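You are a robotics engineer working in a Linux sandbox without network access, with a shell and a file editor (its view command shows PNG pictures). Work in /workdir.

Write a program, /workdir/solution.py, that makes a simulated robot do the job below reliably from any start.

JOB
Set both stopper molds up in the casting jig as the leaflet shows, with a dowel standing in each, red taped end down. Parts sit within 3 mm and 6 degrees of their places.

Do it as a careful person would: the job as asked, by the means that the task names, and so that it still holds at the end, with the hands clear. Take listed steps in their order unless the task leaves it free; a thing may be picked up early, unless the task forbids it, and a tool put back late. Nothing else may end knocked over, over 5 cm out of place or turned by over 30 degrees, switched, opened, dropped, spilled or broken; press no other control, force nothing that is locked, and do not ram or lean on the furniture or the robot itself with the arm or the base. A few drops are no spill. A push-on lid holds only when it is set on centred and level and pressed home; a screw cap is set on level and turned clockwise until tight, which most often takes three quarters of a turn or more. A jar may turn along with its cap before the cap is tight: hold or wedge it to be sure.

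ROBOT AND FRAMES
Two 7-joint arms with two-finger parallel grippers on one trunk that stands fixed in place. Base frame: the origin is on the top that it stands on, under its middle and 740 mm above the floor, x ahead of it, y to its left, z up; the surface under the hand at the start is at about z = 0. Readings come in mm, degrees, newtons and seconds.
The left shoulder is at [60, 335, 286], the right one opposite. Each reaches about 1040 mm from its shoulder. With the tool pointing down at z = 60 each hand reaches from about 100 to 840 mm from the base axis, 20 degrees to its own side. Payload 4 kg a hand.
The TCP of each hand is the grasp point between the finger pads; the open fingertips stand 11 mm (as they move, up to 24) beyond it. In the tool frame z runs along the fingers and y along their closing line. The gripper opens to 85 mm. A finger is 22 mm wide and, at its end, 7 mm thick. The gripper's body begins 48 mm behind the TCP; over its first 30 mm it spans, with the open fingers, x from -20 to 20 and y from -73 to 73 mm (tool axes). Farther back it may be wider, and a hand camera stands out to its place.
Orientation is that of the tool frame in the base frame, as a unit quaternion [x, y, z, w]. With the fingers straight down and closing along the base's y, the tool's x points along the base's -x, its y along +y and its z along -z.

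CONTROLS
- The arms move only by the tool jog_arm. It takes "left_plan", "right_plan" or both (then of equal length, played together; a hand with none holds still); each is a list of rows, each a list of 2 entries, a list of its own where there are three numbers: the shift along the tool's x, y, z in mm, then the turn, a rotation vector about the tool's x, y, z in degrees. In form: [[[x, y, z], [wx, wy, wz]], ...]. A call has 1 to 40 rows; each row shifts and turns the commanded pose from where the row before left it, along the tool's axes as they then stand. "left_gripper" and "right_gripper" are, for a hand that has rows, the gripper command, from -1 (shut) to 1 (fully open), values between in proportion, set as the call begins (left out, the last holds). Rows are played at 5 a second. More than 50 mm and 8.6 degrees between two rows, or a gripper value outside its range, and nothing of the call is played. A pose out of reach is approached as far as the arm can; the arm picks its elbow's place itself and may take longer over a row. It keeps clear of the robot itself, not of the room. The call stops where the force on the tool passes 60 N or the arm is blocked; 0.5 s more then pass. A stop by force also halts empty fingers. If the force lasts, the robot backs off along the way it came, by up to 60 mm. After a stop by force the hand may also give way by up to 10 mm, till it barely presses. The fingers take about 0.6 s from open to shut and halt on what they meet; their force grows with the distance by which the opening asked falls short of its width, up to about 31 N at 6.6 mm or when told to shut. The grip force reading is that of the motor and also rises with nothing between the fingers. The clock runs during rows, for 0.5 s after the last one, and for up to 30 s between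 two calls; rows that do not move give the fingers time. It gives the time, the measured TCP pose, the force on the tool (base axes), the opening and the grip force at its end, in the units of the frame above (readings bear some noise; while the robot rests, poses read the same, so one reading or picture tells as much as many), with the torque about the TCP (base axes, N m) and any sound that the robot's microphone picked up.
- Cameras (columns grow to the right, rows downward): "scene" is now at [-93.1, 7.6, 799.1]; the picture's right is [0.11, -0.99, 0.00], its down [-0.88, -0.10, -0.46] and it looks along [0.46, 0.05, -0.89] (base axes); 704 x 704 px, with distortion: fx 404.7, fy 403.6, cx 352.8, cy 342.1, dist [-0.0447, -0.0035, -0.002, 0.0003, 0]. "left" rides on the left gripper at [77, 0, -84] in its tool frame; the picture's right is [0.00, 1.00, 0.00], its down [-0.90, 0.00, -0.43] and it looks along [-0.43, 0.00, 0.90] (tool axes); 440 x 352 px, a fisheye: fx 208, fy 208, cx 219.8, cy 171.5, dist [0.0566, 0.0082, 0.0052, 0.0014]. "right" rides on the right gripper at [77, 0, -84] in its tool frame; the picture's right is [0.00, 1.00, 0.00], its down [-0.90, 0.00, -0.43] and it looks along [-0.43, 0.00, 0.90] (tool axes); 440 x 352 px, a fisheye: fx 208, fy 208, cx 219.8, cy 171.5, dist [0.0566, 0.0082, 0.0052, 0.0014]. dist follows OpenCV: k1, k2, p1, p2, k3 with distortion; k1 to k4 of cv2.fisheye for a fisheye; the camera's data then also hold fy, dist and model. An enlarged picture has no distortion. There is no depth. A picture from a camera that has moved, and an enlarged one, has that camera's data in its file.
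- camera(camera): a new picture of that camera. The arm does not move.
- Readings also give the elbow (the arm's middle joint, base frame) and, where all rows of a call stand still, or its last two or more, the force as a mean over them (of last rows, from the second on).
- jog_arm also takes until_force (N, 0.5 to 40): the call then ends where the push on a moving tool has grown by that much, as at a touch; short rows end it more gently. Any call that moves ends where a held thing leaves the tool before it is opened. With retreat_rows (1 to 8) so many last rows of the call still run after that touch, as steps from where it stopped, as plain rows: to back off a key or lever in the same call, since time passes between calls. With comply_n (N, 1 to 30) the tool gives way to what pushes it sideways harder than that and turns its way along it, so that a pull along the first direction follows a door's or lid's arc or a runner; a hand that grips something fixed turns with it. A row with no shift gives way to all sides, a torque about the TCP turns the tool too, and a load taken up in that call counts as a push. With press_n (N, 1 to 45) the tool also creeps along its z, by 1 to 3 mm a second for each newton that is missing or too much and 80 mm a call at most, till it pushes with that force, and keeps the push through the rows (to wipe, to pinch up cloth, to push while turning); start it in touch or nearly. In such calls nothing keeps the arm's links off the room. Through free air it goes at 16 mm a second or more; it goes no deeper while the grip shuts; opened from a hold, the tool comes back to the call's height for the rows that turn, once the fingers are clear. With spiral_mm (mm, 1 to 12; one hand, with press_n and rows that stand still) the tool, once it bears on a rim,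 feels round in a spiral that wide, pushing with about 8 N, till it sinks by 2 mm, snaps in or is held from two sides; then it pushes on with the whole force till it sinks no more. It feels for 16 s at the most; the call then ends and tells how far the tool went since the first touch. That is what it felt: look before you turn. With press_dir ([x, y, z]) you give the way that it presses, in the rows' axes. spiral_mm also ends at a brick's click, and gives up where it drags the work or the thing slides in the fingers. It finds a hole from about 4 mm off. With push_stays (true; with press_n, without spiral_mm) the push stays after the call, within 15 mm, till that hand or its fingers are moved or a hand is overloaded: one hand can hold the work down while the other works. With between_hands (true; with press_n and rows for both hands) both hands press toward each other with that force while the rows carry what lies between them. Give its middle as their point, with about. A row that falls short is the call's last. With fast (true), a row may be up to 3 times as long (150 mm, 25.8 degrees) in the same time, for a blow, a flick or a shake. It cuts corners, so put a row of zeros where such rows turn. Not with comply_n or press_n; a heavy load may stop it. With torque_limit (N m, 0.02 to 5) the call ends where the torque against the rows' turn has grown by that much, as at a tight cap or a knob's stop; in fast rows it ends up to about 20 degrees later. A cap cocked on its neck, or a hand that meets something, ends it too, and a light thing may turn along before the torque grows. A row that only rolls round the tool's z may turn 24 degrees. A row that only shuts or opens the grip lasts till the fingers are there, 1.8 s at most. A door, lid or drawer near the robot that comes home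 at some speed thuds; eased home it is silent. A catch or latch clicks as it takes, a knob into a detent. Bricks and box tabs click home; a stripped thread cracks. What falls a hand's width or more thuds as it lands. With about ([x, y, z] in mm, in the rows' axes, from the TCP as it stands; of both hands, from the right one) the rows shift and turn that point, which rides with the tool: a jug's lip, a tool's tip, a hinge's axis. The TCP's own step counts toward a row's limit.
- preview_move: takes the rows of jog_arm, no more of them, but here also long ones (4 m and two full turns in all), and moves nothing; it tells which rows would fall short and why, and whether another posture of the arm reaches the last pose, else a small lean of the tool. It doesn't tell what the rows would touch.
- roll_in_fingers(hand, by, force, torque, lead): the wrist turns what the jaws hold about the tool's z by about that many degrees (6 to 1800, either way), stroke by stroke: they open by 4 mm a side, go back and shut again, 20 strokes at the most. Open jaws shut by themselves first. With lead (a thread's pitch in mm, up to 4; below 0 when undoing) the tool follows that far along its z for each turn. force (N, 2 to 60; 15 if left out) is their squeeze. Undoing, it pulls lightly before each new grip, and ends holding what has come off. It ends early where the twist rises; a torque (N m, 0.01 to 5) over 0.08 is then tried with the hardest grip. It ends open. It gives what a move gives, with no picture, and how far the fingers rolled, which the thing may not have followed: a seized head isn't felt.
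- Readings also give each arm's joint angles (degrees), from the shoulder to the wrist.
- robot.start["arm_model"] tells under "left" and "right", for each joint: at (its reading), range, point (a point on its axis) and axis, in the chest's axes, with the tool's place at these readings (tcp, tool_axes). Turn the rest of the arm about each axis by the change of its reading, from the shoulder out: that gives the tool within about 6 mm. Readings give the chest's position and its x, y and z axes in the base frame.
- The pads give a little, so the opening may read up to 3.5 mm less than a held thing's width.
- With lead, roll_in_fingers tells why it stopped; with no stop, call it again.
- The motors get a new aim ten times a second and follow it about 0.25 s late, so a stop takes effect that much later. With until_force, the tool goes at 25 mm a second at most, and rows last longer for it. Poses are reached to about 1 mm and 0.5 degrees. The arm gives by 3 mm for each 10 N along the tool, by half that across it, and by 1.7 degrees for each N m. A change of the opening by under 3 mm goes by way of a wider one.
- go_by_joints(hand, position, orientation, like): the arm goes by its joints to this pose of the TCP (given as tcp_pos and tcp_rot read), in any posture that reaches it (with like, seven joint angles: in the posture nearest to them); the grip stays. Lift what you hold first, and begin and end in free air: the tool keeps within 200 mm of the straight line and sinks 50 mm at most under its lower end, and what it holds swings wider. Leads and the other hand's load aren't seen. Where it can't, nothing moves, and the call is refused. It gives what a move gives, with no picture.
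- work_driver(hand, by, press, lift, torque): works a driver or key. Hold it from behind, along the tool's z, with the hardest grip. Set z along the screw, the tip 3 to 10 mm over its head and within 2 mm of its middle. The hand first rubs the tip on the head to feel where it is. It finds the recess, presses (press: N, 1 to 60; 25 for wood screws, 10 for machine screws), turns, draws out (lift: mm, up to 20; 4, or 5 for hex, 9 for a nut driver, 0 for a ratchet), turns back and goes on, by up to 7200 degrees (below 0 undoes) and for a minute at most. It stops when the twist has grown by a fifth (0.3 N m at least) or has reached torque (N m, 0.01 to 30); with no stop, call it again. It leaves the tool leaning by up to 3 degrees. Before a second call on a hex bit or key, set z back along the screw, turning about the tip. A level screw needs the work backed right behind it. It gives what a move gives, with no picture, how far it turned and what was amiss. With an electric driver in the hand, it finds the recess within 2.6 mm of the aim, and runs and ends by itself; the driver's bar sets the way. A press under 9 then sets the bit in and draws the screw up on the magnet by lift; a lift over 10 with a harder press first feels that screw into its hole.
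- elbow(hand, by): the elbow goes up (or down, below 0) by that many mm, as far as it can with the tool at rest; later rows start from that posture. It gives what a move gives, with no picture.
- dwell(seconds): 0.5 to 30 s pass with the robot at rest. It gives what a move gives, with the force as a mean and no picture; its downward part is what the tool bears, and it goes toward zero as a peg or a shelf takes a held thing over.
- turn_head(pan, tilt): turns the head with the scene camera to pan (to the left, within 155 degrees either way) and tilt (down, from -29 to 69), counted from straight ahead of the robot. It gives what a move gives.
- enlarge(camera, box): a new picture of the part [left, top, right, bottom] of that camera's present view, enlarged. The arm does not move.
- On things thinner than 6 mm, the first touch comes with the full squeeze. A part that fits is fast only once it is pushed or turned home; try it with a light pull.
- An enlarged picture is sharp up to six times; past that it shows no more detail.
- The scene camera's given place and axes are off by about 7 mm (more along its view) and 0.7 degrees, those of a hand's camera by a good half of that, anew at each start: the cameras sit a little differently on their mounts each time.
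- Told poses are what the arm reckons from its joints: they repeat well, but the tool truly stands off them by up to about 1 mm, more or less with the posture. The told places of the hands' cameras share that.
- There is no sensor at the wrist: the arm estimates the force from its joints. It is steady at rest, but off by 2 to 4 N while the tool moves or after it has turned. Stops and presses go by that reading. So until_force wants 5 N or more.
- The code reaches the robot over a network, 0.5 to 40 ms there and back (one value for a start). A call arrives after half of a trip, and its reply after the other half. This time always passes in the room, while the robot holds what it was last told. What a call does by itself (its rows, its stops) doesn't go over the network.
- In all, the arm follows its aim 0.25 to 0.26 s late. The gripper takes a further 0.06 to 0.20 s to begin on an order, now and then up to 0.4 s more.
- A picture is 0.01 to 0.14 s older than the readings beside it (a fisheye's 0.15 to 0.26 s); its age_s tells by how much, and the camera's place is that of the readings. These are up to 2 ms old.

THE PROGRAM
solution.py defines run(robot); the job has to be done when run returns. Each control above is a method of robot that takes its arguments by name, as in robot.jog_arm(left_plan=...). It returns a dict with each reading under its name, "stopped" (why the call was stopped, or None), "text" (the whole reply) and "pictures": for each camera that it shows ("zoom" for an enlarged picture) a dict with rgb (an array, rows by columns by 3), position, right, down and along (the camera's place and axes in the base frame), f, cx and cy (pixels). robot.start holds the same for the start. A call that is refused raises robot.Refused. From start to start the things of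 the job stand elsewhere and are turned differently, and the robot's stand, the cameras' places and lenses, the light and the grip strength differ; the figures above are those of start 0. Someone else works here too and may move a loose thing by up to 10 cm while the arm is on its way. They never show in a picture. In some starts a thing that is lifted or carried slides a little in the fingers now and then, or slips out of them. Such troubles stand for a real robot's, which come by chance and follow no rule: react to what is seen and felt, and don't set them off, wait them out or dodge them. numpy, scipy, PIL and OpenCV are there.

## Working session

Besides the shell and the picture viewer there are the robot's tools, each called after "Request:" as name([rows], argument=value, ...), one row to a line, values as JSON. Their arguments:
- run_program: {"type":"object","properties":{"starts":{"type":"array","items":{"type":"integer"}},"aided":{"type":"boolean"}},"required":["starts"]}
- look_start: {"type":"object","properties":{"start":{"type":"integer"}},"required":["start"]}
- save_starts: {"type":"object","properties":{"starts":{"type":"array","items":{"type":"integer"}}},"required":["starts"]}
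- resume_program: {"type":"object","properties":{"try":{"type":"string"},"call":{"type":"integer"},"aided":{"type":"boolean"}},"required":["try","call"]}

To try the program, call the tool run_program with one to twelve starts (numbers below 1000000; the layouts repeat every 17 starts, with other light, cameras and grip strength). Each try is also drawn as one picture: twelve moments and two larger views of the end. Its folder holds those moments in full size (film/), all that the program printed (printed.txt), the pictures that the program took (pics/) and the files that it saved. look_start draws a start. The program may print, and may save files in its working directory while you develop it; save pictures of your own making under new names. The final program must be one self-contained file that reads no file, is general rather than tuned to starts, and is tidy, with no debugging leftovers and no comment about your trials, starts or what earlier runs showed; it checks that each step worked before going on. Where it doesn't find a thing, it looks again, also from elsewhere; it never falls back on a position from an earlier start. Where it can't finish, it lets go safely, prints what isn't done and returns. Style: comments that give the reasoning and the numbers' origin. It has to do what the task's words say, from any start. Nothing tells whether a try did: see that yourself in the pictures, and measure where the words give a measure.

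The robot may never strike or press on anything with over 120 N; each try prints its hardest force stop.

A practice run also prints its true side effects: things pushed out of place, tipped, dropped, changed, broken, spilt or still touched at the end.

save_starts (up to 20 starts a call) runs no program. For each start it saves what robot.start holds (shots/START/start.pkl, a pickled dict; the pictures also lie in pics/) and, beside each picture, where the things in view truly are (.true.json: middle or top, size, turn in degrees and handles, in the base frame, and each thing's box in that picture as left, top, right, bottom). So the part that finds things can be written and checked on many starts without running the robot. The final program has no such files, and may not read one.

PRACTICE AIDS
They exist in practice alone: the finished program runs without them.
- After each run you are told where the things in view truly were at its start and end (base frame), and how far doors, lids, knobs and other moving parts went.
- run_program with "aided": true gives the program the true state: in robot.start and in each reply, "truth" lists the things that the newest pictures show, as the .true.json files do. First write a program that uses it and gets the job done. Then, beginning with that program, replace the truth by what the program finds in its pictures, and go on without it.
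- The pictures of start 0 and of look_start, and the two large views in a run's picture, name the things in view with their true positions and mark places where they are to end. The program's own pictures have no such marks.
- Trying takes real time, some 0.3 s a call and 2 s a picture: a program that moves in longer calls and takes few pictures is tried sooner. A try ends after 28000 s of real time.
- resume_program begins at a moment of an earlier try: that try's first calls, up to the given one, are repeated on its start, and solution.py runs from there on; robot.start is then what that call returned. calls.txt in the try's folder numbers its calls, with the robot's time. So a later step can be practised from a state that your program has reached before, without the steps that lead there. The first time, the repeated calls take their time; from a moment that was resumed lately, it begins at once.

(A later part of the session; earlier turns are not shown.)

View /tmp/a.png

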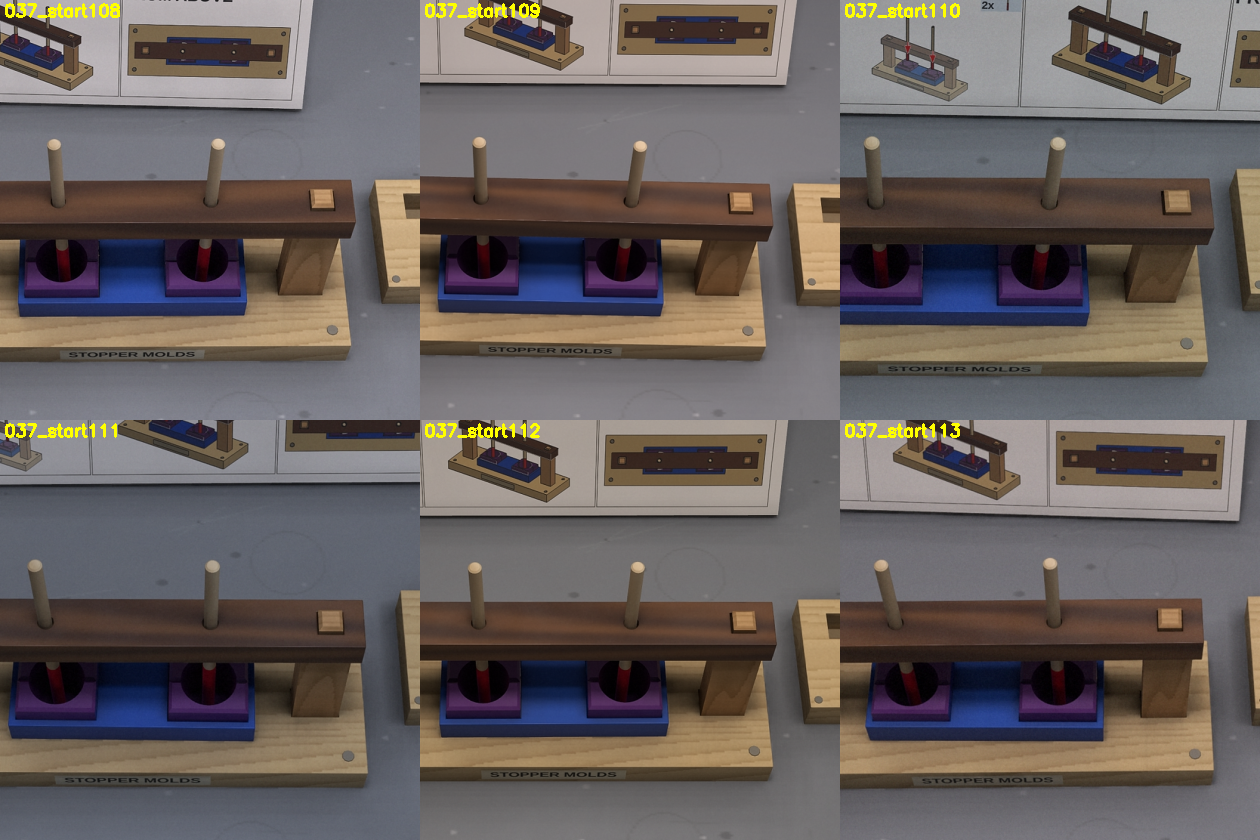

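View /workdir/runs/037_start112/film.png

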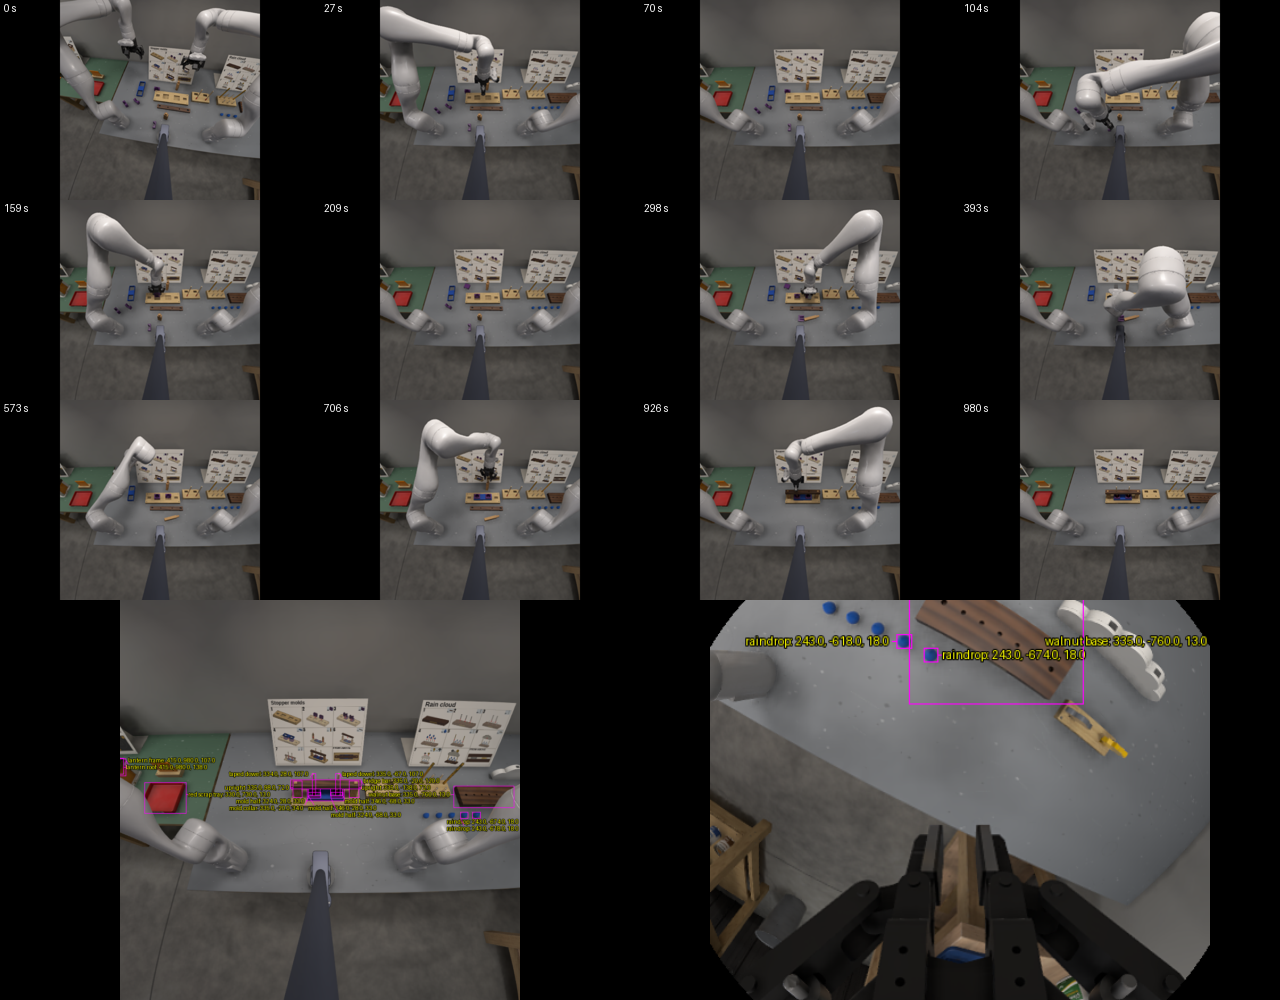

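```bash
cd /workdir && awk '$2>335 && $2<580 {printf "%s:%s:%s ", $1,$2,substr($4,1,4); if (NF>4) print $0}' runs/037_start112/calls.txt; echo; ls src; wc -l src/*; cat src/30*
```

```text
203:343.3:jog_ 204:344.4:dwel 205:344.4:enla 206:344.4:enla 207:359.2:elbo 208:359.5:prev 209:360.6:jog_ 210:361.6:dwel 211:361.7:enla 212:361.7:enla 213:376.5:jog_ 214:377.5:dwel 215:377.6:enla 216:377.6:enla 217:392.7:jog_ 218:393.4:jog_ 219:394.1:jog_ 220:394.9:jog_ 221:395.6:jog_ 222:396.3:jog_ 223:399.2:jog_ 224:400.8:jog_ 225:401.8:dwel 226:401.8:enla 227:401.8:enla 228:421.8:jog_ 229:423.0:jog_ 230:423.9:jog_ 231:426.0:jog_ 232:427.0:dwel 233:427.0:enla 234:427.1:enla 235:437.4:prev 236:441.6:jog_ 237:442.6:dwel 238:442.6:enla 239:444.3:jog_ 240:445.3:dwel 241:445.4:enla 242:449.3:jog_ 243:450.4:dwel 244:450.4:enla 245:452.7:jog_ 246:454.4:jog_ 247:454.7:prev 248:457.2:jog_ 249:458.2:dwel 250:458.2:enla 251:458.3:enla 252:462.2:jog_ 253:464.2:jog_ 254:465.1:jog_ 255:467.0:jog_ 256:467.3:prev 257:476.1:jog_ 258:476.1:enla 259:476.2:enla 260:476.5:enla 261:477.2:enla 262:477.2:enla 263:477.3:enla 264:479.2:prev 265:485.9:jog_ 266:486.9:dwel 267:486.9:enla 268:488.5:jog_ 269:489.5:dwel 270:489.5:enla 271:494.2:jog_ 272:495.2:dwel 273:495.2:enla 274:497.3:jog_ 275:499.0:jog_ 276:499.5:prev 277:508.0:jog_ 278:512.4:elbo 279:515.2:elbo 280:515.6:prev 281:522.9:jog_ 282:523.9:dwel 283:523.9:enla 284:524.0:enla 285:528.0:jog_ 286:530.0:jog_ 287:531.0:jog_ 288:533.1:jog_ 289:534.5:elbo 290:534.8:prev 291:543.3:jog_ 292:544.4:jog_ 293:544.5:enla 294:544.5:enla 295:544.9:enla 296:545.7:enla 297:545.8:enla 298:545.9:enla 299:548.3:prev 300:553.8:jog_ 301:554.9:dwel 302:554.9:enla 303:556.4:jog_ 304:557.4:dwel 305:557.4:enla 306:561.2:jog_ 307:562.2:dwel 308:562.2:enla 309:564.3:jog_ 310:566.0:jog_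 311:566.6:prev 312:572.9:jog_ 313:573.9:dwel 314:574.0:enla 315:574.0:enla 316:577.9:jog_ 317:579.6:jog_ 
00_head.py
10_geometry.py
20_shape.py
25_kit.py
30_view.py
40_fit.py
45_find.py
50_arm.py
60_world.py
65_plan.py
70_eyes.py
80_job.py
    35 src/00_head.py
   108 src/10_geometry.py
   142 src/20_shape.py
   108 src/25_kit.py
   124 src/30_view.py
   159 src/40_fit.py
   327 src/45_find.py
   265 src/50_arm.py
   130 src/60_world.py
   333 src/65_plan.py
   235 src/70_eyes.py
   529 src/80_job.py
  2495 total
# ---------------------------------------------------------------------------
# Pictures.
# ---------------------------------------------------------------------------

# Hue (from, to; degrees) and least saturation of the materials, once the table is made grey:
# the measured ranges with some room.  The sheen on top faces is what sets the low saturations.
COLOURS = {
    "purple": (255, 335, 0.14),
    "blue": (205, 245, 0.35),
    "walnut": (-15, 34, 0.10),
    "oak": (18, 40, 0.25),
    "pine": (25, 52, 0.22),
    "dowel": (-20, 52, 0.17),
    "red": (-25, 18, 0.45),
    "not green": (-165, 70, 0.25),
}
# The woods lie close together (walnut 21, oak 30, pine 36), but keep within these narrower hues.
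WOODS = {"walnut": (-15, 26.3), "oak": (26.3, 32.9), "pine": (31, 52), "dowel": (-20, 52)}


class View:
    """An enlarged picture, which has no distortion, with the camera that took it."""

    def __init__(self, picture, camera):
        self.camera = camera
        self.rgb = picture["rgb"].astype(np.float32)
        self.size = np.array(self.rgb.shape[1::-1])
        self.f, self.centre = picture["f"], np.array([picture["cx"], picture["cy"]])
        self.told = camera.told
        self.robot = [thing for arm in camera.arms for thing in arm.body()]     # as it stood then
        self._likeness = {}

    @property
    def pose(self):
        return self.told @ self.camera.correction

    @property
    def eye(self):
        return self.pose[:3, 3]

    def pixels(self, points):
        """Where points given in the camera's frame appear."""
        return points[..., :2] / np.maximum(points[..., 2:], 5) * self.f + self.centre

    def shows(self, points, border=0):
        uv = self.pixels(points)
        return (points[..., 2] > 10) & ((uv >= border) & (uv <= self.size - 1 - border)).all(-1)

    def rays(self, uv):
        uv = (np.asarray(uv, float) - self.centre) / self.f
        return unit(np.concatenate([uv, np.ones(uv.shape[:-1] + (1,))], -1) @ self.pose[:3, :3].T)

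    def at_height(self, uv, z):
        """The points of height z that lie behind these pixels."""
        rays, eye = self.rays(uv), self.eye
        return eye + rays * (z - eye[2]) / np.minimum(rays[..., 2:], -0.01)

    def mask(self, things):
        """1 where the things appear."""
        mask = np.zeros(self.size[::-1], np.uint8)
        for thing in things:
            T = inverse(self.pose) @ thing.pose
            for solid in thing.shape.solids_seen_from(inverse(T)[:3, 3]):
                points = beyond(carry(T, solid.points), 20)
                if len(points):
                    outline = cv2.convexHull((self.pixels(points) * 16).astype(np.int32))
                    cv2.fillConvexPoly(mask, outline, 1, shift=4)
        return mask

    def hsv(self):
        balanced = cv2.GaussianBlur(self.rgb, (0, 0), 0.8) * self.camera.grey.mean() / self.camera.grey
        return cv2.cvtColor(balanced.astype(np.float32), cv2.COLOR_RGB2HSV)

    def edges(self):
        """Lines one pixel wide, where the tone steps by about a tenth or more."""
        tone = cv2.GaussianBlur(120 * np.log(self.rgb / 40 + 1), (0, 0), 1.5)
        return cv2.Canny(tone.astype(np.uint8), 12, 24, L2gradient=True) > 0

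    def hue_within(self, low, high):
        """By how many degrees each pixel's hue lies within that range."""
        return (high - low) / 2 - np.abs(wrap(self.hsv[..., 0] - (low + high) / 2))

    def likeness(self, colour):
        """For each pixel, 0 to 1: how much it looks like that material."""
        if colour not in self._likeness:
            _, saturation, value = np.moveaxis(self.hsv, 2, 0)
            if colour == "paper":
                # Paper is a third whiter than the table or more, and a light spot on the table a fifth.
                # The opening takes out specks, and the closing fills in the print.
                white = ndimage.grey_closing(ndimage.grey_opening(value * (1 - saturation), 3), 25)
                likeness = (white / self.camera.grey.mean() - 1.2) * 10
            else:
                low, high, least = COLOURS[colour]
                within = self.hue_within(low, high)
                # Near black, grain alone looks saturated.
                saturation = saturation * value / (value + 8)
                likeness = (within / 8 + 0.5).clip(0, 1) * ((saturation / least - 1) * 2 + 0.5).clip(0, 1)
                # A face in shadow shows what it mirrors more than its own colour: it may be anything.
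                likeness = np.maximum(likeness, 0.55 * (5.5 - 10 * value / self.camera.grey.mean()).clip(0, 1))
            self._likeness[colour] = likeness.clip(0, 1).astype(np.float32)
        return self._likeness[colour]


def beyond(points, depth):
    """Points that span what lies deeper than that of the convex body which the given ones span."""
    deep = points[:, 2] > depth
    if deep.all():
        return points
    a, b = points[deep, None], points[None, ~deep]
    cuts = a + (b - a) * (a[..., 2:] - depth) / (a[..., 2:] - b[..., 2:])
    return np.r_[points[deep], cuts.reshape(-1, 3)]


def grown(mask, pixels):
    return cv2.dilate(mask.astype(np.uint8), np.ones((2 * pixels + 1,) * 2, np.uint8)) > 0


def sample(image, uv):
    uv = uv.astype(np.float32)
    return cv2.remap(image, uv[..., 0], uv[..., 1], cv2.INTER_LINEAR, borderMode=cv2.BORDER_REPLICATE)
```

```bash
cd /workdir && cat src/50_arm.py src/60_world.py
```

```text
# ---------------------------------------------------------------------------
# The robot: its cameras and arms.
# ---------------------------------------------------------------------------

class Trouble(Exception):
    """A step did not work out; it may be tried again after a fresh look."""


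class Impasse(Exception):
    """The job cannot go on."""


# The hand camera's place in the tool frame, from the robot's description.
HAND_CAMERA = pose((77, 0, -84), (turn(y=-25.5) @ turn(z=90))[:3, :3])
OPEN = 85.0             # the gripper's widest opening
FULL_REACH = 1050.0     # the 1040 mm of the robot's description, rounded up
EASY_REACH = 400.0      # so far from its base an arm is neither stretched nor folded up, at any height
LINK_BALL = 56 * unit(corners(*[(-1, 0, 1)] * 3))      # swept from joint to joint, it holds an arm's link


def pointing_down(x, y, z, yaw):
    """The tool straight down; at yaw 0 it closes along y with its camera on the robot's side."""
    return shift(x, y, z) @ turn(z=yaw) @ turn(y=180)


class Camera:
    """Takes enlarged pictures of places in the room, and knows its own error and colour cast."""

    def __init__(self, robot, name, arms):
        self.robot, self.name, self.arms = robot, name, arms
        self.lens = robot.start["pictures"][name]
        self.size = np.array(self.lens["rgb"].shape[1::-1])
        self.told = np.eye(4)           # its pose as the robot tells it
        self.correction = np.eye(4)     # from there to its true pose
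        self.grey = np.ones(3)          # the colour in which it shows the table
        self.balance(self.lens["rgb"].reshape(-1, 3).astype(float))

    def balance(self, colours):
        """Takes the middle one of the pale colours for that of the grey table."""
        pale = colours[np.ptp(colours, axis=1) < 0.25 * colours.max(1)]
        if len(pale) > 100:
            self.grey = np.median(pale / pale.mean(1, keepdims=True), axis=0) * np.median(pale)

    def enlarge(self, box):
        picture = self.robot.enlarge(camera=self.name, box=[int(b) for b in box])["pictures"]["zoom"]
        if self.name == "scene":
            axes = np.c_[picture["right"], picture["down"], picture["along"]]
            self.told = pose(picture["position"], Rotation.from_matrix(axes).as_matrix())
        return View(picture, self)

    def wide(self, points=None):
        """All that it sees, or all round the points.  The bare table in it sets the white balance."""
        view = self.enlarge([0, 0, *self.size]) if points is None else self.frame(points)
        table = carry(inverse(view.pose), corners(range(100, 500, 8), range(-450, 450, 8), [0]))
        table = table[view.shows(table)]
        if len(table):
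            self.balance(sample(view.rgb, view.pixels(table)[None])[0])
        return view

    def frame(self, points, margin=8.0):
        return self.enlarge(self.box(points, margin))

    def box(self, points, margin):
        """The part of its picture that holds these points (base frame) and `margin` mm round them."""
        lens = self.lens
        points = carry(inverse(self.told @ self.correction), points)
        points = (points[:, None] + corners(span(2 * margin), span(2 * margin), [0])).reshape(1, -1, 3)
        points[..., 2] = points[..., 2].clip(20)
        matrix = np.array([[lens["f"], 0, lens["cx"]], [0, lens["fy"], lens["cy"]], [0, 0, 1]])
        project = cv2.fisheye.projectPoints if lens["model"] == "fisheye" else cv2.projectPoints
        uv = project(points, np.zeros(3), np.zeros(3), matrix, np.array(lens["dist"], float))[0]
        low, high = (np.clip(end(uv.reshape(-1, 2), axis=0), 0, self.size) for end in (np.min, np.max))
        # More than six times enlarged, a picture only grows blurred.
        extent = np.maximum(high - low, self.size[0] / 6)
        low = np.clip((low + high - extent) / 2, 0, self.size - extent)
        return np.r_[low, low + extent]

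    def calibrate(self, seen, jig, doubt):
        """Sets the correction for which the sightings of the jig agree.

        Each is the camera's told pose and the jig's corners in its frame.  Gives the jig's pose,
        which may have been off by `doubt` mm, and the misfit left (mm).  The cameras' spreads
        are those of the robot's description.
        """
        spread = np.array([7, 7, 10, 0.7, 0.7, 0.7]) * (1 if self.name == "scene" else 0.6)

        def jig_at(u):
            return jig.moved(doubt * np.array([u[6], u[7], 0, 0, 0, u[8] / 15]))

        def misfit(u):
            # The points of one sighting share an error of about 0.3 mm: together they count as one.
            return np.concatenate([u] + [
                (carry(told @ nudge(u[:6] * spread), points) - jig_at(u).points).ravel() / 0.3 / len(points) ** 0.5
                for told, points in seen])

        best = least_squares(misfit, np.zeros(9))
        self.correction = nudge(best.x[:6] * spread)
        return jig_at(best.x).pose, 0.3 * norm(best.fun[9:]) / max(len(seen), 1) ** 0.5


class Linkage:
    """An arm with its third joint at 0: the elbow then stands straight above the line from
    shoulder to wrist, well clear of the table, and the joint angles have a closed form."""

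    def __init__(self, model, chest):
        axes, points, T = [], [], chest
        for axis, point, angle in zip(model["axis"], model["point"], model["at"]):
            axes.append(T[:3, :3] @ axis)
            points.append(carry(T, point))
            T = T @ shift(*point) @ turn(*-angle * unit(np.array(axis))) @ shift(*-np.array(point))
        # With all readings at 0 the arm points straight up, and each axis lies along y or z.
        self.signs = np.sign(np.sum(axes, axis=1))
        self.shoulder = np.r_[points[0][:2], points[1][2]]
        self.upper, self.fore = points[3][2] - points[1][2], points[5][2] - points[3][2]
        self.aside = points[5][1] - points[0][1]
        tool = T @ pose(model["tcp"], np.transpose(model["tool_axes"]))
        self.tool = shift(z=tool[2, 3] - points[5][2]) @ turn(z=heading(tool[:3, 0]))
        self.limits = np.array(model["range"], float)

    def frames(self, q):
        """The poses of elbow, wrist and tool."""
        a = q * self.signs
        elbow = shift(*self.shoulder) @ turn(z=a[0]) @ turn(y=a[1]) @ shift(0, self.aside, self.upper)
        wrist = elbow @ turn(y=a[3]) @ shift(z=self.fore)
        return elbow, wrist, wrist @ turn(z=a[4]) @ turn(y=a[5]) @ turn(z=a[6]) @ self.tool

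    def postures(self, T):
        """The two sets of joint angles (wrist bent either way) that come nearest to the tool pose."""
        goal = T @ inverse(self.tool)
        v = goal[:3, 3] - self.shoulder
        out = np.sqrt(max(v[0] ** 2 + v[1] ** 2 - self.aside ** 2, 1))
        cosine = (out ** 2 + v[2] ** 2 - self.upper ** 2 - self.fore ** 2) / (2 * self.upper * self.fore)
        bend = np.arccos(np.clip(cosine, -1, 1))
        lean = heading([v[2], out]) - heading([self.upper + self.fore * np.cos(bend), self.fore * np.sin(bend)])
        a = np.array([heading(v) - heading([out, self.aside]), lean, 0, np.degrees(bend), 0, 0, 0])
        rest = inverse(self.frames(a * self.signs)[1]) @ goal
        found = []
        for way in (1, -1):
            a[4] = heading(way * rest[:2, 2])
            a[5] = way * heading([rest[2, 2], norm(rest[:2, 2])])
            a[6] = heading((turn(y=-a[5]) @ turn(z=-a[4]) @ rest)[:3, 0])
            found.append(a * self.signs)
        return found

    def allows(self, q):
        """Whether the joints keep room for the elbow's drift, which turns the first joint the most
        and the elbow's own not at all.  Nearly straight, the arm would follow rows badly."""
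        room = np.array([40, 5, 0, 1, 10, 4, 10])
        return bool(np.all((q > self.limits[:, 0] + room) & (q < self.limits[:, 1] - room)) and q[3] > 20)

    def cloud(self, q):
        """Points all round the upper arm and the forearm."""
        elbow, wrist, _ = self.frames(q)
        axis = np.r_[np.linspace(self.shoulder, elbow[:3, 3], 9), np.linspace(elbow[:3, 3], wrist[:3, 3], 9)]
        return (axis[:, None] + LINK_BALL).reshape(-1, 3)


class Arm:
    """Moves one hand through poses given in the base frame."""

    # Just within the robot's limits of 50 mm and 8.6 degrees for a row, and 40 rows for a call.
    ROW_MM, ROW_DEGREES, ROWS = 48.0, 8.3, 40
    ROWS_A_SECOND = 5

    def __init__(self, robot, side, arms):
        self.robot, self.side = robot, side
        start = robot.start
        chest = pose(start["chest position"], np.transpose(start["chest axes"]))
        self.linkage = Linkage(start["arm_model"][side], chest)
        self.camera = Camera(robot, side, arms)
        self.note(start)
        self.aim = self.tcp             # the commanded pose, as far as it is known
        self.opening = OPEN
        # Out to its own side and above all that stands about, the arm hides the least from the head.
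        self.outward = np.sign(self.linkage.shoulder[1])
        self.rest = pointing_down(150, 790 * self.outward, 380, 150 * self.outward)

    def note(self, reply):
        """Takes the readings from the robot's reply."""
        self.reply = reply
        self.tcp = pose(self.read("tcp_pos"), Rotation.from_quat(self.read("tcp_rot")).as_matrix())
        self.gap = float(self.read("finger_gap"))
        self.camera.told = self.tcp @ HAND_CAMERA

    def read(self, name):
        return np.array(self.reply[f"{self.side}_{name}"], float)

    def body(self):
        """The hand and the links as they stand now."""
        joints = [self.linkage.shoulder * [1, 1, 0], self.linkage.shoulder, self.read("elbow"),
                  (self.tcp @ inverse(self.linkage.tool))[:3, 3]]
        links = Shape("arm", None, [Solid(np.r_[a + LINK_BALL, b + LINK_BALL]) for a, b in chain(joints)], [])
        return [Thing(hand(round(self.gap)), self.tcp), Thing(links, np.eye(4))]

    def rows(self, poses, mm, degrees):
        """Rows of at most that size which lead from the present aim through the poses."""
        steps = [inverse(a) @ b for a, b in chain([self.aim] + between([self.aim] + poses, mm, degrees))]
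        return [[step[:3, 3].tolist(), rotvec(step).tolist()] for step in steps]

    def jog(self, poses, speed=240.0, **options):
        """Goes through the poses at up to `speed` mm/s.  Gives why it was stopped, or None."""
        rows = self.rows(poses, min(speed / self.ROWS_A_SECOND, self.ROW_MM), self.ROW_DEGREES)
        for first in range(0, len(rows), self.ROWS):
            self.note(self.robot.jog_arm(**{f"{self.side}_plan": rows[first:first + self.ROWS],
                                            f"{self.side}_gripper": 2 * self.opening / OPEN - 1}, **options))
            if self.reply["stopped"]:
                # After a stop the robot takes the place where it stands as its aim.
                self.aim = self.tcp
                return self.reply["stopped"]
        mm, degrees = apart(poses[-1], self.tcp)
        # Rows count from the aim, so the least error in its turn grows to millimetres on a long way.
        # Beyond the arm's own scatter, the reading tells the aim better than the reckoning does.
        self.aim = self.tcp if mm > 1.8 or degrees > 0.8 else poses[-1]
        return "it fell short" if mm > 20 or degrees > 8 else None

    def can_follow(self, poses):
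        """Asks the robot, which knows the arm's present posture; a preview takes long rows."""
        rows = self.rows(poses, 1000, 120)
        try:
            return "fall short" not in self.robot.preview_move(**{f"{self.side}_plan": rows})["text"]
        except self.robot.Refused:
            return False

    def swing(self, begin, goal):
        """Poses along an even turn of all joints, which keeps each of them within its range.

        The arc is cut off where it would lead farther ahead than needed, toward the room's wall.
        """
        q0, q1 = self.linkage.postures(begin)[0], self.linkage.postures(goal)[0]
        # With its elbow elsewhere, the real arm may stand where the last joint here has wrapped.
        actual = self.read("joint angles")
        q0[6] = actual[6] + wrap(q0[6] - actual[6])
        count = int(np.abs(q1 - q0).max() / 20) + 1
        poses = [self.linkage.frames(q)[2] for q in np.linspace(q0, q1, count + 1)[1:-1]]
        farthest = max(begin[0, 3], goal[0, 3], self.linkage.shoulder[0] + EASY_REACH)
        return [shift(x=min(farthest - T[0, 3], 0)) @ T for T in poses] + [goal]

    def grip(self, opening):
        """Sets the fingers; a single row that stands still lasts until they are there."""
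        self.opening = min(opening, OPEN)
        self.jog([self.aim])

    def by_joints(self, goal):
        """Goes to the goal in the posture that the plans reckon with.  Gives whether it could."""
        try:
            self.note(self.robot.go_by_joints(
                hand=self.side, position=goal[:3, 3].tolist(), like=self.linkage.postures(goal)[0].tolist(),
                orientation=Rotation.from_matrix(goal[:3, :3]).as_quat().tolist()))
        except self.robot.Refused:
            return False
        self.aim = self.tcp if self.reply["stopped"] else goal
        return not self.reply["stopped"]

    def raise_elbow(self):
        """The elbow drifts aside as the arm moves; the plans reckon with it at its highest."""
        highest = self.linkage.frames(self.linkage.postures(self.tcp)[0])[0][2, 3]
        for _ in range(3):
            if self.read("elbow")[2] < highest - 15:
                self.note(self.robot.elbow(hand=self.side, by=200))

    def settle(self):
        """A picture is up to 0.26 s older than its readings, so the arm has to stand that long."""
        self.note(self.robot.dwell(seconds=0.5))


# ---------------------------------------------------------------------------
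# What is known of the table.
# ---------------------------------------------------------------------------

FAR = 25.0                  # clearances beyond this are all alike
WELL_CLEAR = 15.0           # about twice what the head's camera errs by on a far thing
AT_ITS_PLACE = (2.4, 5.0)   # mm and degrees: the 3 and 6 that the job allows, less what a measurement errs
UNMOVED = (8.0, 8.0)        # mm and degrees: so far two sightings may differ, and open fingers still get round


def clearance(points, things):
    """How near the points come to the things; below 0, how deep they reach into them."""
    nearest = FAR
    low, high = points.min(0) - FAR, points.max(0) + FAR
    for thing in things:
        shape, extent = thing.shape, np.abs(thing.pose[:3, :3]) @ thing.shape.size / 2
        if np.any(thing.middle - extent > high) or np.any(thing.middle + extent < low):
            continue
        local = carry(inverse(thing.pose), points)
        local = local[(np.abs(local - shape.middle) < shape.size / 2 + max(nearest, 0)).all(1)]
        if len(local):
            nearest = min(nearest, *[solid.distance(local).min() for solid in shape.solids])
    return nearest


class Clutter:
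    """Whatever else stands about: each coloured patch in the head's view that nothing known explains,
    taken for the tallest thing that it may show."""

    def __init__(self, view, known):
        self.view = view
        self.coloured = grown(view.likeness("not green") > 0.6, 1)
        self.unexplained = self.coloured.copy()
        self.dowels = []
        self.explain(known)

    def explain(self, things):
        """Takes these things out of the clutter."""
        view = self.view
        self.unexplained &= ~grown(view.mask([t for t in things if t.shape is not DOWEL]), 4)
        self.dowels += [t for t in things if t.shape is DOWEL]
        # A dowel is too thin to explain a patch that it lies on, so the patch grows back under it.
        strange = ndimage.binary_opening(self.unexplained & ~grown(view.mask(self.dowels), 2), np.ones((4, 4)))
        strange = grown(strange, 5) & self.unexplained
        # A column counts from the table up for as long as it appears within colour.
        columns = corners(range(0, 720, 5), range(-750, 750, 5), [0])[:, None] + corners([0], [0], range(0, 210, 7))
        uv = view.pixels(carry(inverse(view.pose), columns)).round().clip(0, view.size - 1)
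        u, v = np.moveaxis(uv.astype(int), 2, 0)
        self.tree = cKDTree(columns[np.logical_and.accumulate(self.coloured[v, u], 1) & strange[v, u][:, :1]])

    def clearance(self, points):
        # The columns' points lie 5 to 7 mm apart, so the thing itself may be 4 mm nearer.
        return self.tree.query(points, distance_upper_bound=FAR)[0].min() - 4


class Table:
    """Where all things were last seen."""

    def __init__(self, arms):
        self.arms = arms
        self.fixed = [Thing(TRUNK, np.eye(4))]
        self.off_limits = []    # room that the arms keep out of, whatever stands in it
        self.bases = {arm: Thing(ARM_BASE, shift(*arm.linkage.shoulder[:2])) for arm in arms}
        self.jig = self.rack = self.clutter = None
        self.loose = []         # parts that lie about
        self.placed = {}        # for each step that is done, its part
        self.lost = []          # parts that have to be looked for, where they were last

    def things(self, *without):
        return [t for t in self.fixed + self.loose + list(self.placed.values()) if t not in without]

    def missing(self, shape):
        return sum(step.shape is shape for step in STEPS) - sum(t.shape is shape for t in self.things())

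    def to_do(self):
        return [step for step in STEPS if step not in self.placed]

    def add(self, part):
        """Takes note of a part that was seen.  If it sits at a place, that step is done."""
        alike = [t for t in self.lost if t.shape is part.shape]
        if alike:
            old = min(alike, key=lambda t: norm(t.middle - part.middle))
            self.lost.remove(old)
            if near(part, old, *UNMOVED):
                # It has not moved after all, and a plan made for it still holds.
                old.pose, part = aligned(part, old), old
        step = next((s for s in STEPS if near(part, self.place(s), *AT_ITS_PLACE)), None)
        if step:
            self.placed[step] = part
        else:
            self.loose.append(part)
        if self.clutter:
            self.clutter.explain([part])

    def lose(self, part):
        """Takes note that the part is no longer known to be where it was."""
        self.loose = [t for t in self.loose if t is not part]
        self.placed = {step: t for step, t in self.placed.items() if t is not part}
        self.lost = [t for t in self.lost if t is not part] + [part]

    def has_room_for(self, part):
        """Whether it reaches into nothing, give or take the 4 mm by which places may be off."""
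        # The solids leave out the bores, in which a dowel may stand or lean.
        bored = (BAR, RACK) if part.shape is DOWEL and abs(part.pose[2, 2]) > 0.7 else ()
        others = [t for t in self.things(part) if t.shape not in bored] + self.off_limits * (part.shape in PARTS)
        return (clearance(carry(part.pose, part.shape.cloud), others) > -4
                and not any(near(part, other, 8, 181) for other in others))

    def room(self, cloud, poses, *without):
        """How near the cloud comes, in these poses, to anything but the table's top."""
        things = self.things(*without) + self.off_limits + [b for b in self.bases.values() if b not in without]
        clouds = [carry(T, cloud) for T in poses]
        return min([clearance(c, things) for c in clouds]
                   + [self.clutter.clearance(c) for c in clouds if self.clutter])

    def reaches(self, arm, *poses):
        """Whether the arm's joints allow the poses, with its links clear of all that is known."""
        postures = (arm.linkage.postures(T)[0] for T in poses)
        return all(arm.linkage.allows(q)
                   and self.room(arm.linkage.cloud(q), [np.eye(4)], self.bases[arm]) > WELL_CLEAR for q in postures)

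    def place(self, step):
        """The part of that step as it is to end.  A dowel follows the bar, which has some play."""
        T = self.jig.pose @ step.place
        for bar in [t for t in self.placed.values() if t.shape is BAR and step.shape is DOWEL]:
            bores = carry(bar.pose, corners(span(2 * MOLD_X), [0], [BAR_HEIGHT / 2]))
            T[:2, 3] = min(bores[:, :2], key=lambda bore: norm(bore - T[:2, 3]))
        return Thing(step.shape, T)
```

```bash
cd /workdir && cat src/65_plan.py
```

```text
# ---------------------------------------------------------------------------
# The leaflet's steps, and how to take hold of a part for one of them.
# ---------------------------------------------------------------------------

@dataclass(eq=False)
class Step:
    name: str
    shape: Shape
    place: np.ndarray   # the part's pose in the jig's frame, whose y points away from the robot
    entry: float        # how far above its place it meets what it has to fit into
    clear: float        # and how far above it is clear of all its neighbours
    snug: float = 0.0   # how far it is then pushed back, to leave the next part all the play


def leaflet_steps():
    depth, mold_top = JIG_TOP - JIG_FLOOR, JIG_FLOOR + HALF_TOP
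    bar, floor = JIG_FLOOR + SHOULDER, JIG_FLOOR + HALF_FLOOR

    def both(name, shape, x, place, entry, clear=0, snug=0):
        return [Step(f"{side} {name}", shape, shift(s * x) @ place, entry, max(entry, clear), snug)
                for s, side in zip(SIDES, ("left", "right"))]

    # A half is 21.8 mm thick in a pocket of 45.1.  The rear one goes in with room behind it, and is
    # then pushed back by a little more than that room; the front one aims at the middle of what is left.
    return [*both("rear mold half", HALF, MOLD_X, shift(0, 10.7, JIG_FLOOR) @ turn(z=180), depth, snug=1.8),
            *both("front mold half", HALF, MOLD_X, shift(0, -10.6, JIG_FLOOR), depth, HALF_TOP),
            Step("collar", COLLAR, shift(z=JIG_TOP), mold_top - JIG_TOP, mold_top - JIG_TOP),
            *both("upright", UPRIGHT, UPRIGHT_X, shift(z=JIG_FLOOR), depth),
            Step("bridge bar", BAR, shift(z=bar), TENON_TOP - SHOULDER, TENON_TOP - SHOULDER),
            *both("dowel", DOWEL, MOLD_X, shift(z=floor), bar + BAR_HEIGHT - floor)]


STEPS = leaflet_steps()

# Where the pads may bear on each part: a point between them, the axis along which they close,
# and a cost.  The first is the natural one; the others serve for a part that has fallen over.
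# Costs only rank the choices: 1 is about as bad as leaning the hand by 15 degrees.
GRIPS = {
    COLLAR: [((x, 0, 10), 1, abs(x) / 10) for x in (0, -25, 25)] + [((0, y, 10), 2, 4) for y in (-15, 15)],
    HALF: [((0, -3, 34), 0, 0), ((0, 2, 30), 0, 2)] + [((s * 19, 0, 34), 1, 4) for s in SIDES],
    BAR: [((x, 0, 10), axis, abs(x) / 10) for axis in (1, 2) for x in (0, -25, 25, -70, 70)],
    UPRIGHT: [((0, 0, z), axis, (78 - z) / 12 + (axis == 0) / 2) for axis in (1, 0) for z in (78, 50)],
    DOWEL: [((0, 0, z), 1, cost) for z, cost in ((140, 0), (162, 2), (85, 2), (20, 3))],
}
RELEASE = 10.0      # by how much the fingers open to let a part go: the pads' give of 3.5 mm, and room
# The least room for the hand: round loose things, whose places are known to about 2 mm, and at
# the jig, where they are known to 1 mm.
ROOM_TO_PICK, ROOM_TO_PUT = 2.5, 1.5


@dataclass(eq=False)
class Grasp:
    tool: np.ndarray    # the tool's pose in the part's frame
    width: float
    cost: float


@functools.lru_cache(maxsize=None)
def grasps(shape):
    """All ways to hold the shape: round each grip in steps of 15 degrees, deeper or less, or aside."""
    found = []
    for point, axis, cost in GRIPS[shape]:
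        width = shape.size[axis]
        closing = (turn(z=90), np.eye(4), turn(x=90))[axis]
        # On a plate 20 mm thick the fingertips stay 3 mm short of its underside.
        deepest = 7 if shape in (COLLAR, BAR) else 13
        asides = (0, -4, 4) + (-10, 10) * (shape is DOWEL)
        for angle, less, aside, flip in itertools.product(range(0, 360, 15), (0, 4, 9.8), asides, (0, 180)):
            tool = (shift(*point) @ closing @ turn(y=angle)
                    @ shift(aside, 0, deepest - less - fingertip(width)) @ turn(z=flip))
            found += [Grasp(roll @ tool, width, cost + less / 4 + abs(aside) / 6)
                      for roll in (shape.symmetries[:6] if shape is DOWEL else [np.eye(4)])]
    return found


@dataclass
class Plan:
    arm: Arm
    part: Thing
    grasp: Grasp
    opening: float
    lift: np.ndarray    # the shift that takes the part up
    goal: np.ndarray    # the part's pose in the end
    cost: float

    @property
    def ends(self):
        """The tool's poses where it takes the part and where it leaves it."""
        return self.part.pose @ self.grasp.tool, self.goal @ self.grasp.tool


@dataclass
class Drag:
    arm: Arm
    part: Thing
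    touch: np.ndarray   # the tool's pose as its tip comes down on the part
    way: np.ndarray


def lean(T):
    """The tool's angle from straight down."""
    return np.degrees(np.arccos(np.clip(-T[..., 2, 2], -1, 1)))


def stretch(arm, point):
    """How far the point is from the arm's most comfortable reach."""
    return abs(norm((point - arm.linkage.shoulder)[..., :2], axis=-1) - EASY_REACH)


def raised(arm, T, rise):
    """The pose so much higher: straight up if the arm reaches there, else at a slant toward its base."""
    inward = unit((arm.linkage.shoulder - T[:3, 3])[:2])
    poses = [shift(*slant * rise * inward, rise) @ T for slant in (0, 0.4, 0.8)]
    return next((P for P in poses if arm.linkage.allows(arm.linkage.postures(P)[0])), poses[0])


def ways_to_right(part):
    """Lists of attitudes in which to set a part down so that it is handier than now, the best list first."""
    shape = part.shape
    lists = [shape.rests[:1]]
    if shape in (COLLAR, BAR):
        # Held by its faces, a plate cannot be laid flat; let go at 40 degrees, it settles flat.
        tipped = [turn(x=s * 40) @ shape.rests[0] for s in SIDES]
        lists.append([shift(z=-carry(T, shape.points)[:, 2].min()) @ T for T in tipped])
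    # What stands on its head has to be laid on its side first.
    uprightness = max((part.pose @ s)[2, 2] for s in shape.symmetries)
    lists.append([rest for rest in shape.rests[1:] if rest[2, 2] > max(uprightness - 0.5, -0.5)])
    # Of the poses that are all the same for the shape, take the one that needs the least tipping.
    return [[max((rest @ s for s in shape.symmetries), key=lambda T: T[2, :3] @ part.pose[2, :3]) for rest in rests]
            for rests in lists if rests]


def above_table(T, grasp):
    """Whether the fingertips stay 2 mm above the table; to get round a dowel they have to go lower."""
    return carry(T, hand(round(grasp.width)).points)[:, 2].min() > (0.5 if grasp.width < 10 else 2)


class Planner:
    """Chooses part, arm and grasp: as upright as can be, and with room round the hand at both ends."""

    LOOK, HIGH = 70.0, 140.0    # how far back from the grasp the hand takes its close and its wide look

    def __init__(self, table):
        self.table = table
        self.failures = []      # (arm, tool pose) at either end of each plan that went wrong

    def pick_up(self, arm, part, grasp):
        """(cost, opening, lift) of taking the part so, or None."""
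        table, T, shut = self.table, part.pose @ grasp.tool, hand(round(grasp.width))
        way_in = [T @ shift(z=-back) for back in (0, 25, self.LOOK)]
        # A tenth of the hand's points is enough to rule most grasps out quickly.
        if not (above_table(T, grasp) and table.room(shut.cloud[::10], [T], part) > ROOM_TO_PICK
                and table.reaches(arm, *way_in)):
            return None
        choices = []
        # The fingers open 10 mm wider on each side than the part, or 5 where a neighbour is close.
        for slack in (10, 5):
            opening = round(grasp.width + 2 * slack)
            cloud = hand(opening).cloud
            room = table.room(cloud, way_in, part)
            if room > ROOM_TO_PICK and min(clearance(carry(W, cloud), [part]) for W in way_in[:2]) > 3:
                choices.append((0.4 * max(0, 14 - room) + 0.2 * (10 - slack), opening))
            if room > 14:
                break
        if choices:
            held = np.r_[shut.cloud, carry(inverse(grasp.tool), part.shape.cloud)]
            # It may touch a neighbour where it stands, but has to come no nearer on the way up.
            least = min(3, table.room(held, [T], part)) - 1.5
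            # Straight up, or else back along the fingers, as from under the trunk's bracket.
            for way in (np.array([0, 0, 1.0]), -T[:3, 2]):
                way_up = [shift(*way * far) @ T for far in (12, 25, 40, 55)]
                if way[2] > 0.3 and table.reaches(arm, way_up[-1]) and table.room(held, way_up, part) > least:
                    return (*min(choices), 40 * way)
        return None

    def put_down(self, arm, part, grasp, goal, clear):
        """The cost of bringing the part to its goal in that grasp, or None."""
        T, shut = goal @ grasp.tool, hand(round(grasp.width))
        way_in, way_out = [shift(z=clear + 25) @ T, shift(z=clear / 2) @ T, T], [T, T @ shift(z=-self.LOOK)]
        if not (above_table(T, grasp) and self.table.room(shut.cloud[::10], [T], part) > ROOM_TO_PUT
                and self.table.reaches(arm, *way_in, *way_out)):
            return None
        room = self.table.room(shut.cloud, way_in, part)
        if room > ROOM_TO_PUT:
            room = min(room, self.table.room(hand(round(grasp.width + RELEASE)).cloud, way_out, part))
        return 0.2 * max(0, 8 - room) if room > ROOM_TO_PUT else None

    def open_spots(self, part):
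        """Three spots on bare table, not far from the part, which a hand reaches from many sides."""
        table, cloud, rated, found = self.table, hand(OPEN).cloud[::15], [], []
        for spot in corners(range(170, 540, 40), range(-380, 390, 40), [0]):
            if table.room(np.r_[arc(20, 10), arc(45, 10)], [shift(*spot)], part) > WELL_CLEAR:
                leaning = [pointing_down(*spot[:2], 50, yaw) @ turn(y=-45) for yaw in range(0, 360, 45)]
                sides = sum(table.room(cloud, [T], part) > 10 and any(table.reaches(arm, T) for arm in table.arms)
                            for T in leaning)
                rated.append((norm(spot - part.middle) / 200 - sides, spot))
        for _, spot in sorted(rated, key=lambda entry: entry[0]):
            if all(norm(spot - other) > 70 for other in found):
                found.append(spot)
        return found[:3]

    def free_places(self, part, spots, rests):
        """New poses for the part, with its grip over one of the spots and room all round."""
        shape = part.shape
        poses = [shift(*spot) @ turn(z=yaw) @ shift(*-carry(rest, GRIPS[shape][0][0])[:2]) @ rest
                 for spot in spots for rest in rests for yaw in range(0, 360, 45)]
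        return [T for T in poses if self.table.room(shape.cloud, [T], part) > WELL_CLEAR
                and not near(part, Thing(shape, T), 30, 30)]

    def failed(self, arm, T):
        """How often something went wrong with the tool near that pose."""
        return sum(a is arm and np.less(apart(T, other), (30, 40)).all() for a, other in self.failures)

    def plan(self, part, goals, clear, favourite):
        """The cheapest plan that brings the part to one of the goals, or None.

        The hand may lean as far as level.  A grasp that has gone wrong twice is left out.
        """
        arms, holds = self.table.arms, grasps(part.shape)
        holds = [g for g in holds if lean(part.pose @ g.tool) < 92 and above_table(part.pose @ g.tool, g)]
        if not (holds and goals):
            return None
        tools = np.array([grasp.tool for grasp in holds])
        ends = part.pose @ tools, np.array(goals)[:, None] @ tools
        # The square shares a quarter turn evenly between both ends.
        awkward = [g.cost for g in holds] + sum(lean(T) / 20 + (lean(T) / 30) ** 2 for T in ends)
        # From less than 30 degrees above it, the hand's camera cannot tell where over its goal a part is.
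        awkward += 4 * (0.5 - ends[1][..., 2, :3] @ unit(HAND_CAMERA[:3, 3])).clip(0)
        awkward[lean(ends[1]) > 92] = np.inf
        costs = np.array([awkward + sum((stretch(arm, T[..., :3, 3]) / 200) ** 2 for T in ends)
                          + 0.5 * (arm is not favourite) for arm in arms])

        @functools.lru_cache(maxsize=None)
        def pick_up(arm, grasp):
            return self.failed(arm, part.pose @ grasp.tool) < 2 and self.pick_up(arm, part, grasp)

        best = None
        for a, g, h in zip(*np.unravel_index(np.argsort(costs, axis=None, kind="stable"), costs.shape)):
            cost, arm, goal, grasp = costs[a, g, h], arms[a], goals[g], holds[h]
            # The slow checks only add to a cost; a little more is not worth going through all options.
            if cost + 1.5 >= (best.cost if best else np.inf):
                break
            last = self.put_down(arm, part, grasp, goal, clear) if pick_up(arm, grasp) else None
            if last is not None:
                first, opening, lift = pick_up(arm, grasp)
                plan = Plan(arm, part, grasp, opening, lift, goal, cost + first + last)
                plan.cost += sum(self.failed(arm, end) for end in plan.ends)
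                if not best or plan.cost < best.cost:
                    best = plan
        return best

    def drag(self, part):
        """How shut fingers can press on the part and draw it to where its grip has more room, or None."""
        table, shape = self.table, part.shape
        cloud = carry(part.pose, shape.cloud)
        grip = cloud[norm(shape.cloud - GRIPS[shape][0][0], axis=1) < 15 + np.median(shape.size) / 2]
        # Room is needed for the fingers at the grip, for lifting, and for the open hand's body above.
        needs = (1, grip), (0.5, cloud + [0, 0, 50]), (0.3, arc(75, 110, *grip.mean(0)[:2]))
        top = max(cloud, key=lambda point: point[2] - norm((point - part.middle)[:2]))
        along = heading(part.pose[:3, np.argmax(shape.size * norm(part.pose[:2, :3], axis=0))])

        def cost(way):
            reach = min(stretch(arm, part.middle + way) for arm in table.arms)
            room = sum(weight * table.room(points, [shift(*way)], part) for weight, points in needs)
            return norm(way) / 30 + (reach / 100) ** 2 - room

        # Drawn sideways, a dowel would roll out from under the fingers.
        ways = [way for far in (30, 60, 100, 150, 200, 270)
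                for way in arc(far, 0, angles=along + np.arange(0, 360, 180 if shape is DOWEL else 30))]
        tip = ring(span(22), span(14), fingertip(0))
        touches = []
        for tilt, aside, yaw in itertools.product((0, 25, 50), (0, -4.5, 4.5), range(0, 360, 45)):
            T = pointing_down(0, 0, 0, along + yaw) @ turn(y=-tilt)
            lowest = carry(T, tip)[carry(T, tip)[:, 2] < carry(T, tip)[:, 2].min() + 0.1].mean(0)
            touches.append(shift(*top - lowest) @ T @ shift(y=aside))
        least = min(3, table.room(cloud, [np.eye(4)], part)) - 2
        for way in sorted((way for way in ways if cost(way) < cost(np.zeros(3)) - 2), key=cost):
            path = between([np.eye(4), shift(*way)], mm=15)
            if table.room(cloud, path, part) > least:
                for T, arm in itertools.product(touches, sorted(table.arms, key=lambda arm: stretch(arm, top))):
                    poses = [T @ shift(z=-self.LOOK), T] + [S @ T for S in path]
                    if (self.failed(arm, T) < 2 and table.reaches(arm, poses[0], T, poses[-1])
                            and all(table.room(hand(0).cloud, [P], part) > 1 for P in poses)):
                        return Drag(arm, part, T, way)
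        return None

    def routes(self, arm, goal, load):
        """Ways up, across and down to the goal that keep clear of all things, the best first.

        load is what the hand holds, in the tool frame.
        """
        cloud = hand(round(arm.gap if load else max(arm.gap, arm.opening))).cloud
        if load:
            cloud = np.r_[cloud, carry(load.pose, load.shape.cloud)]
        ends = arm.aim, goal
        # Someone may have moved a loose part by 10 cm since it was seen.
        strays = [Thing(Shape("", None, [post(100 + norm(t.shape.size[:2]) / 2, (0, t.points[:, 2].max()))], []),
                        shift(*t.middle[:2])) for t in self.table.loose + self.table.lost if t.shape is not DOWEL]

        def from_things(T):
            return min(self.table.room(cloud, [T]), carry(T, cloud)[:, 2].min())

        def from_strays(T):
            return clearance(carry(T, cloud), strays)

        # Where the way begins or ends in a narrow place, the margin builds up from there.
        narrows = {room: [(T[:2, 3], room(T) - 1.5) for T in ends] for room in (from_things, from_strays)}

        def clear(poses, margins):
            return self.table.reaches(arm, *poses[1:]) and all(
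                room(T) >= min(margin, *[least + 0.1 * norm(T[:2, 3] - end) for end, least in narrows[room]])
                for room, margin in margins.items() for T in between(poses))

        def stations(T, margins, detours):
            """The poses to which the hand can go straight from that end, to swing across from there."""
            poses = [raised(arm, T, rise) for rise in (20, 45, 75, 110, 150, 200, 260)]
            return [T] + [P for P in poses + [shift(*way) @ T for way in detours] if clear([T, P], margins)]

        def effort(pair):
            # A level way is preferred to a slanting one, which passes lower over what may have gone unseen.
            return sum(apart(P, T)[0] for P, T in zip(pair, ends)) + 2 * abs(pair[0][2, 3] - pair[1][2, 3])

        # 22 mm leave room for a load that slides down, and for the corners that the arm cuts.
        # Failing that it goes closer, and at last by a detour, as from under an overhang.
        aside = [way for rise in (50, 160) for way in arc(130, rise, angles=range(0, 360, 45))]
        for margins, detours in (({from_strays: 8, from_things: 22}, []), ({from_things: 22}, []),
                                 ({from_things: 8}, []), ({from_things: WELL_CLEAR}, aside)):
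            for begin, end in sorted(itertools.product(*[stations(T, margins, detours) for T in ends]), key=effort):
                across = [begin] + arm.swing(begin, end)
                if clear(across, margins):
                    yield across[begin is arm.aim:] + [goal]
```

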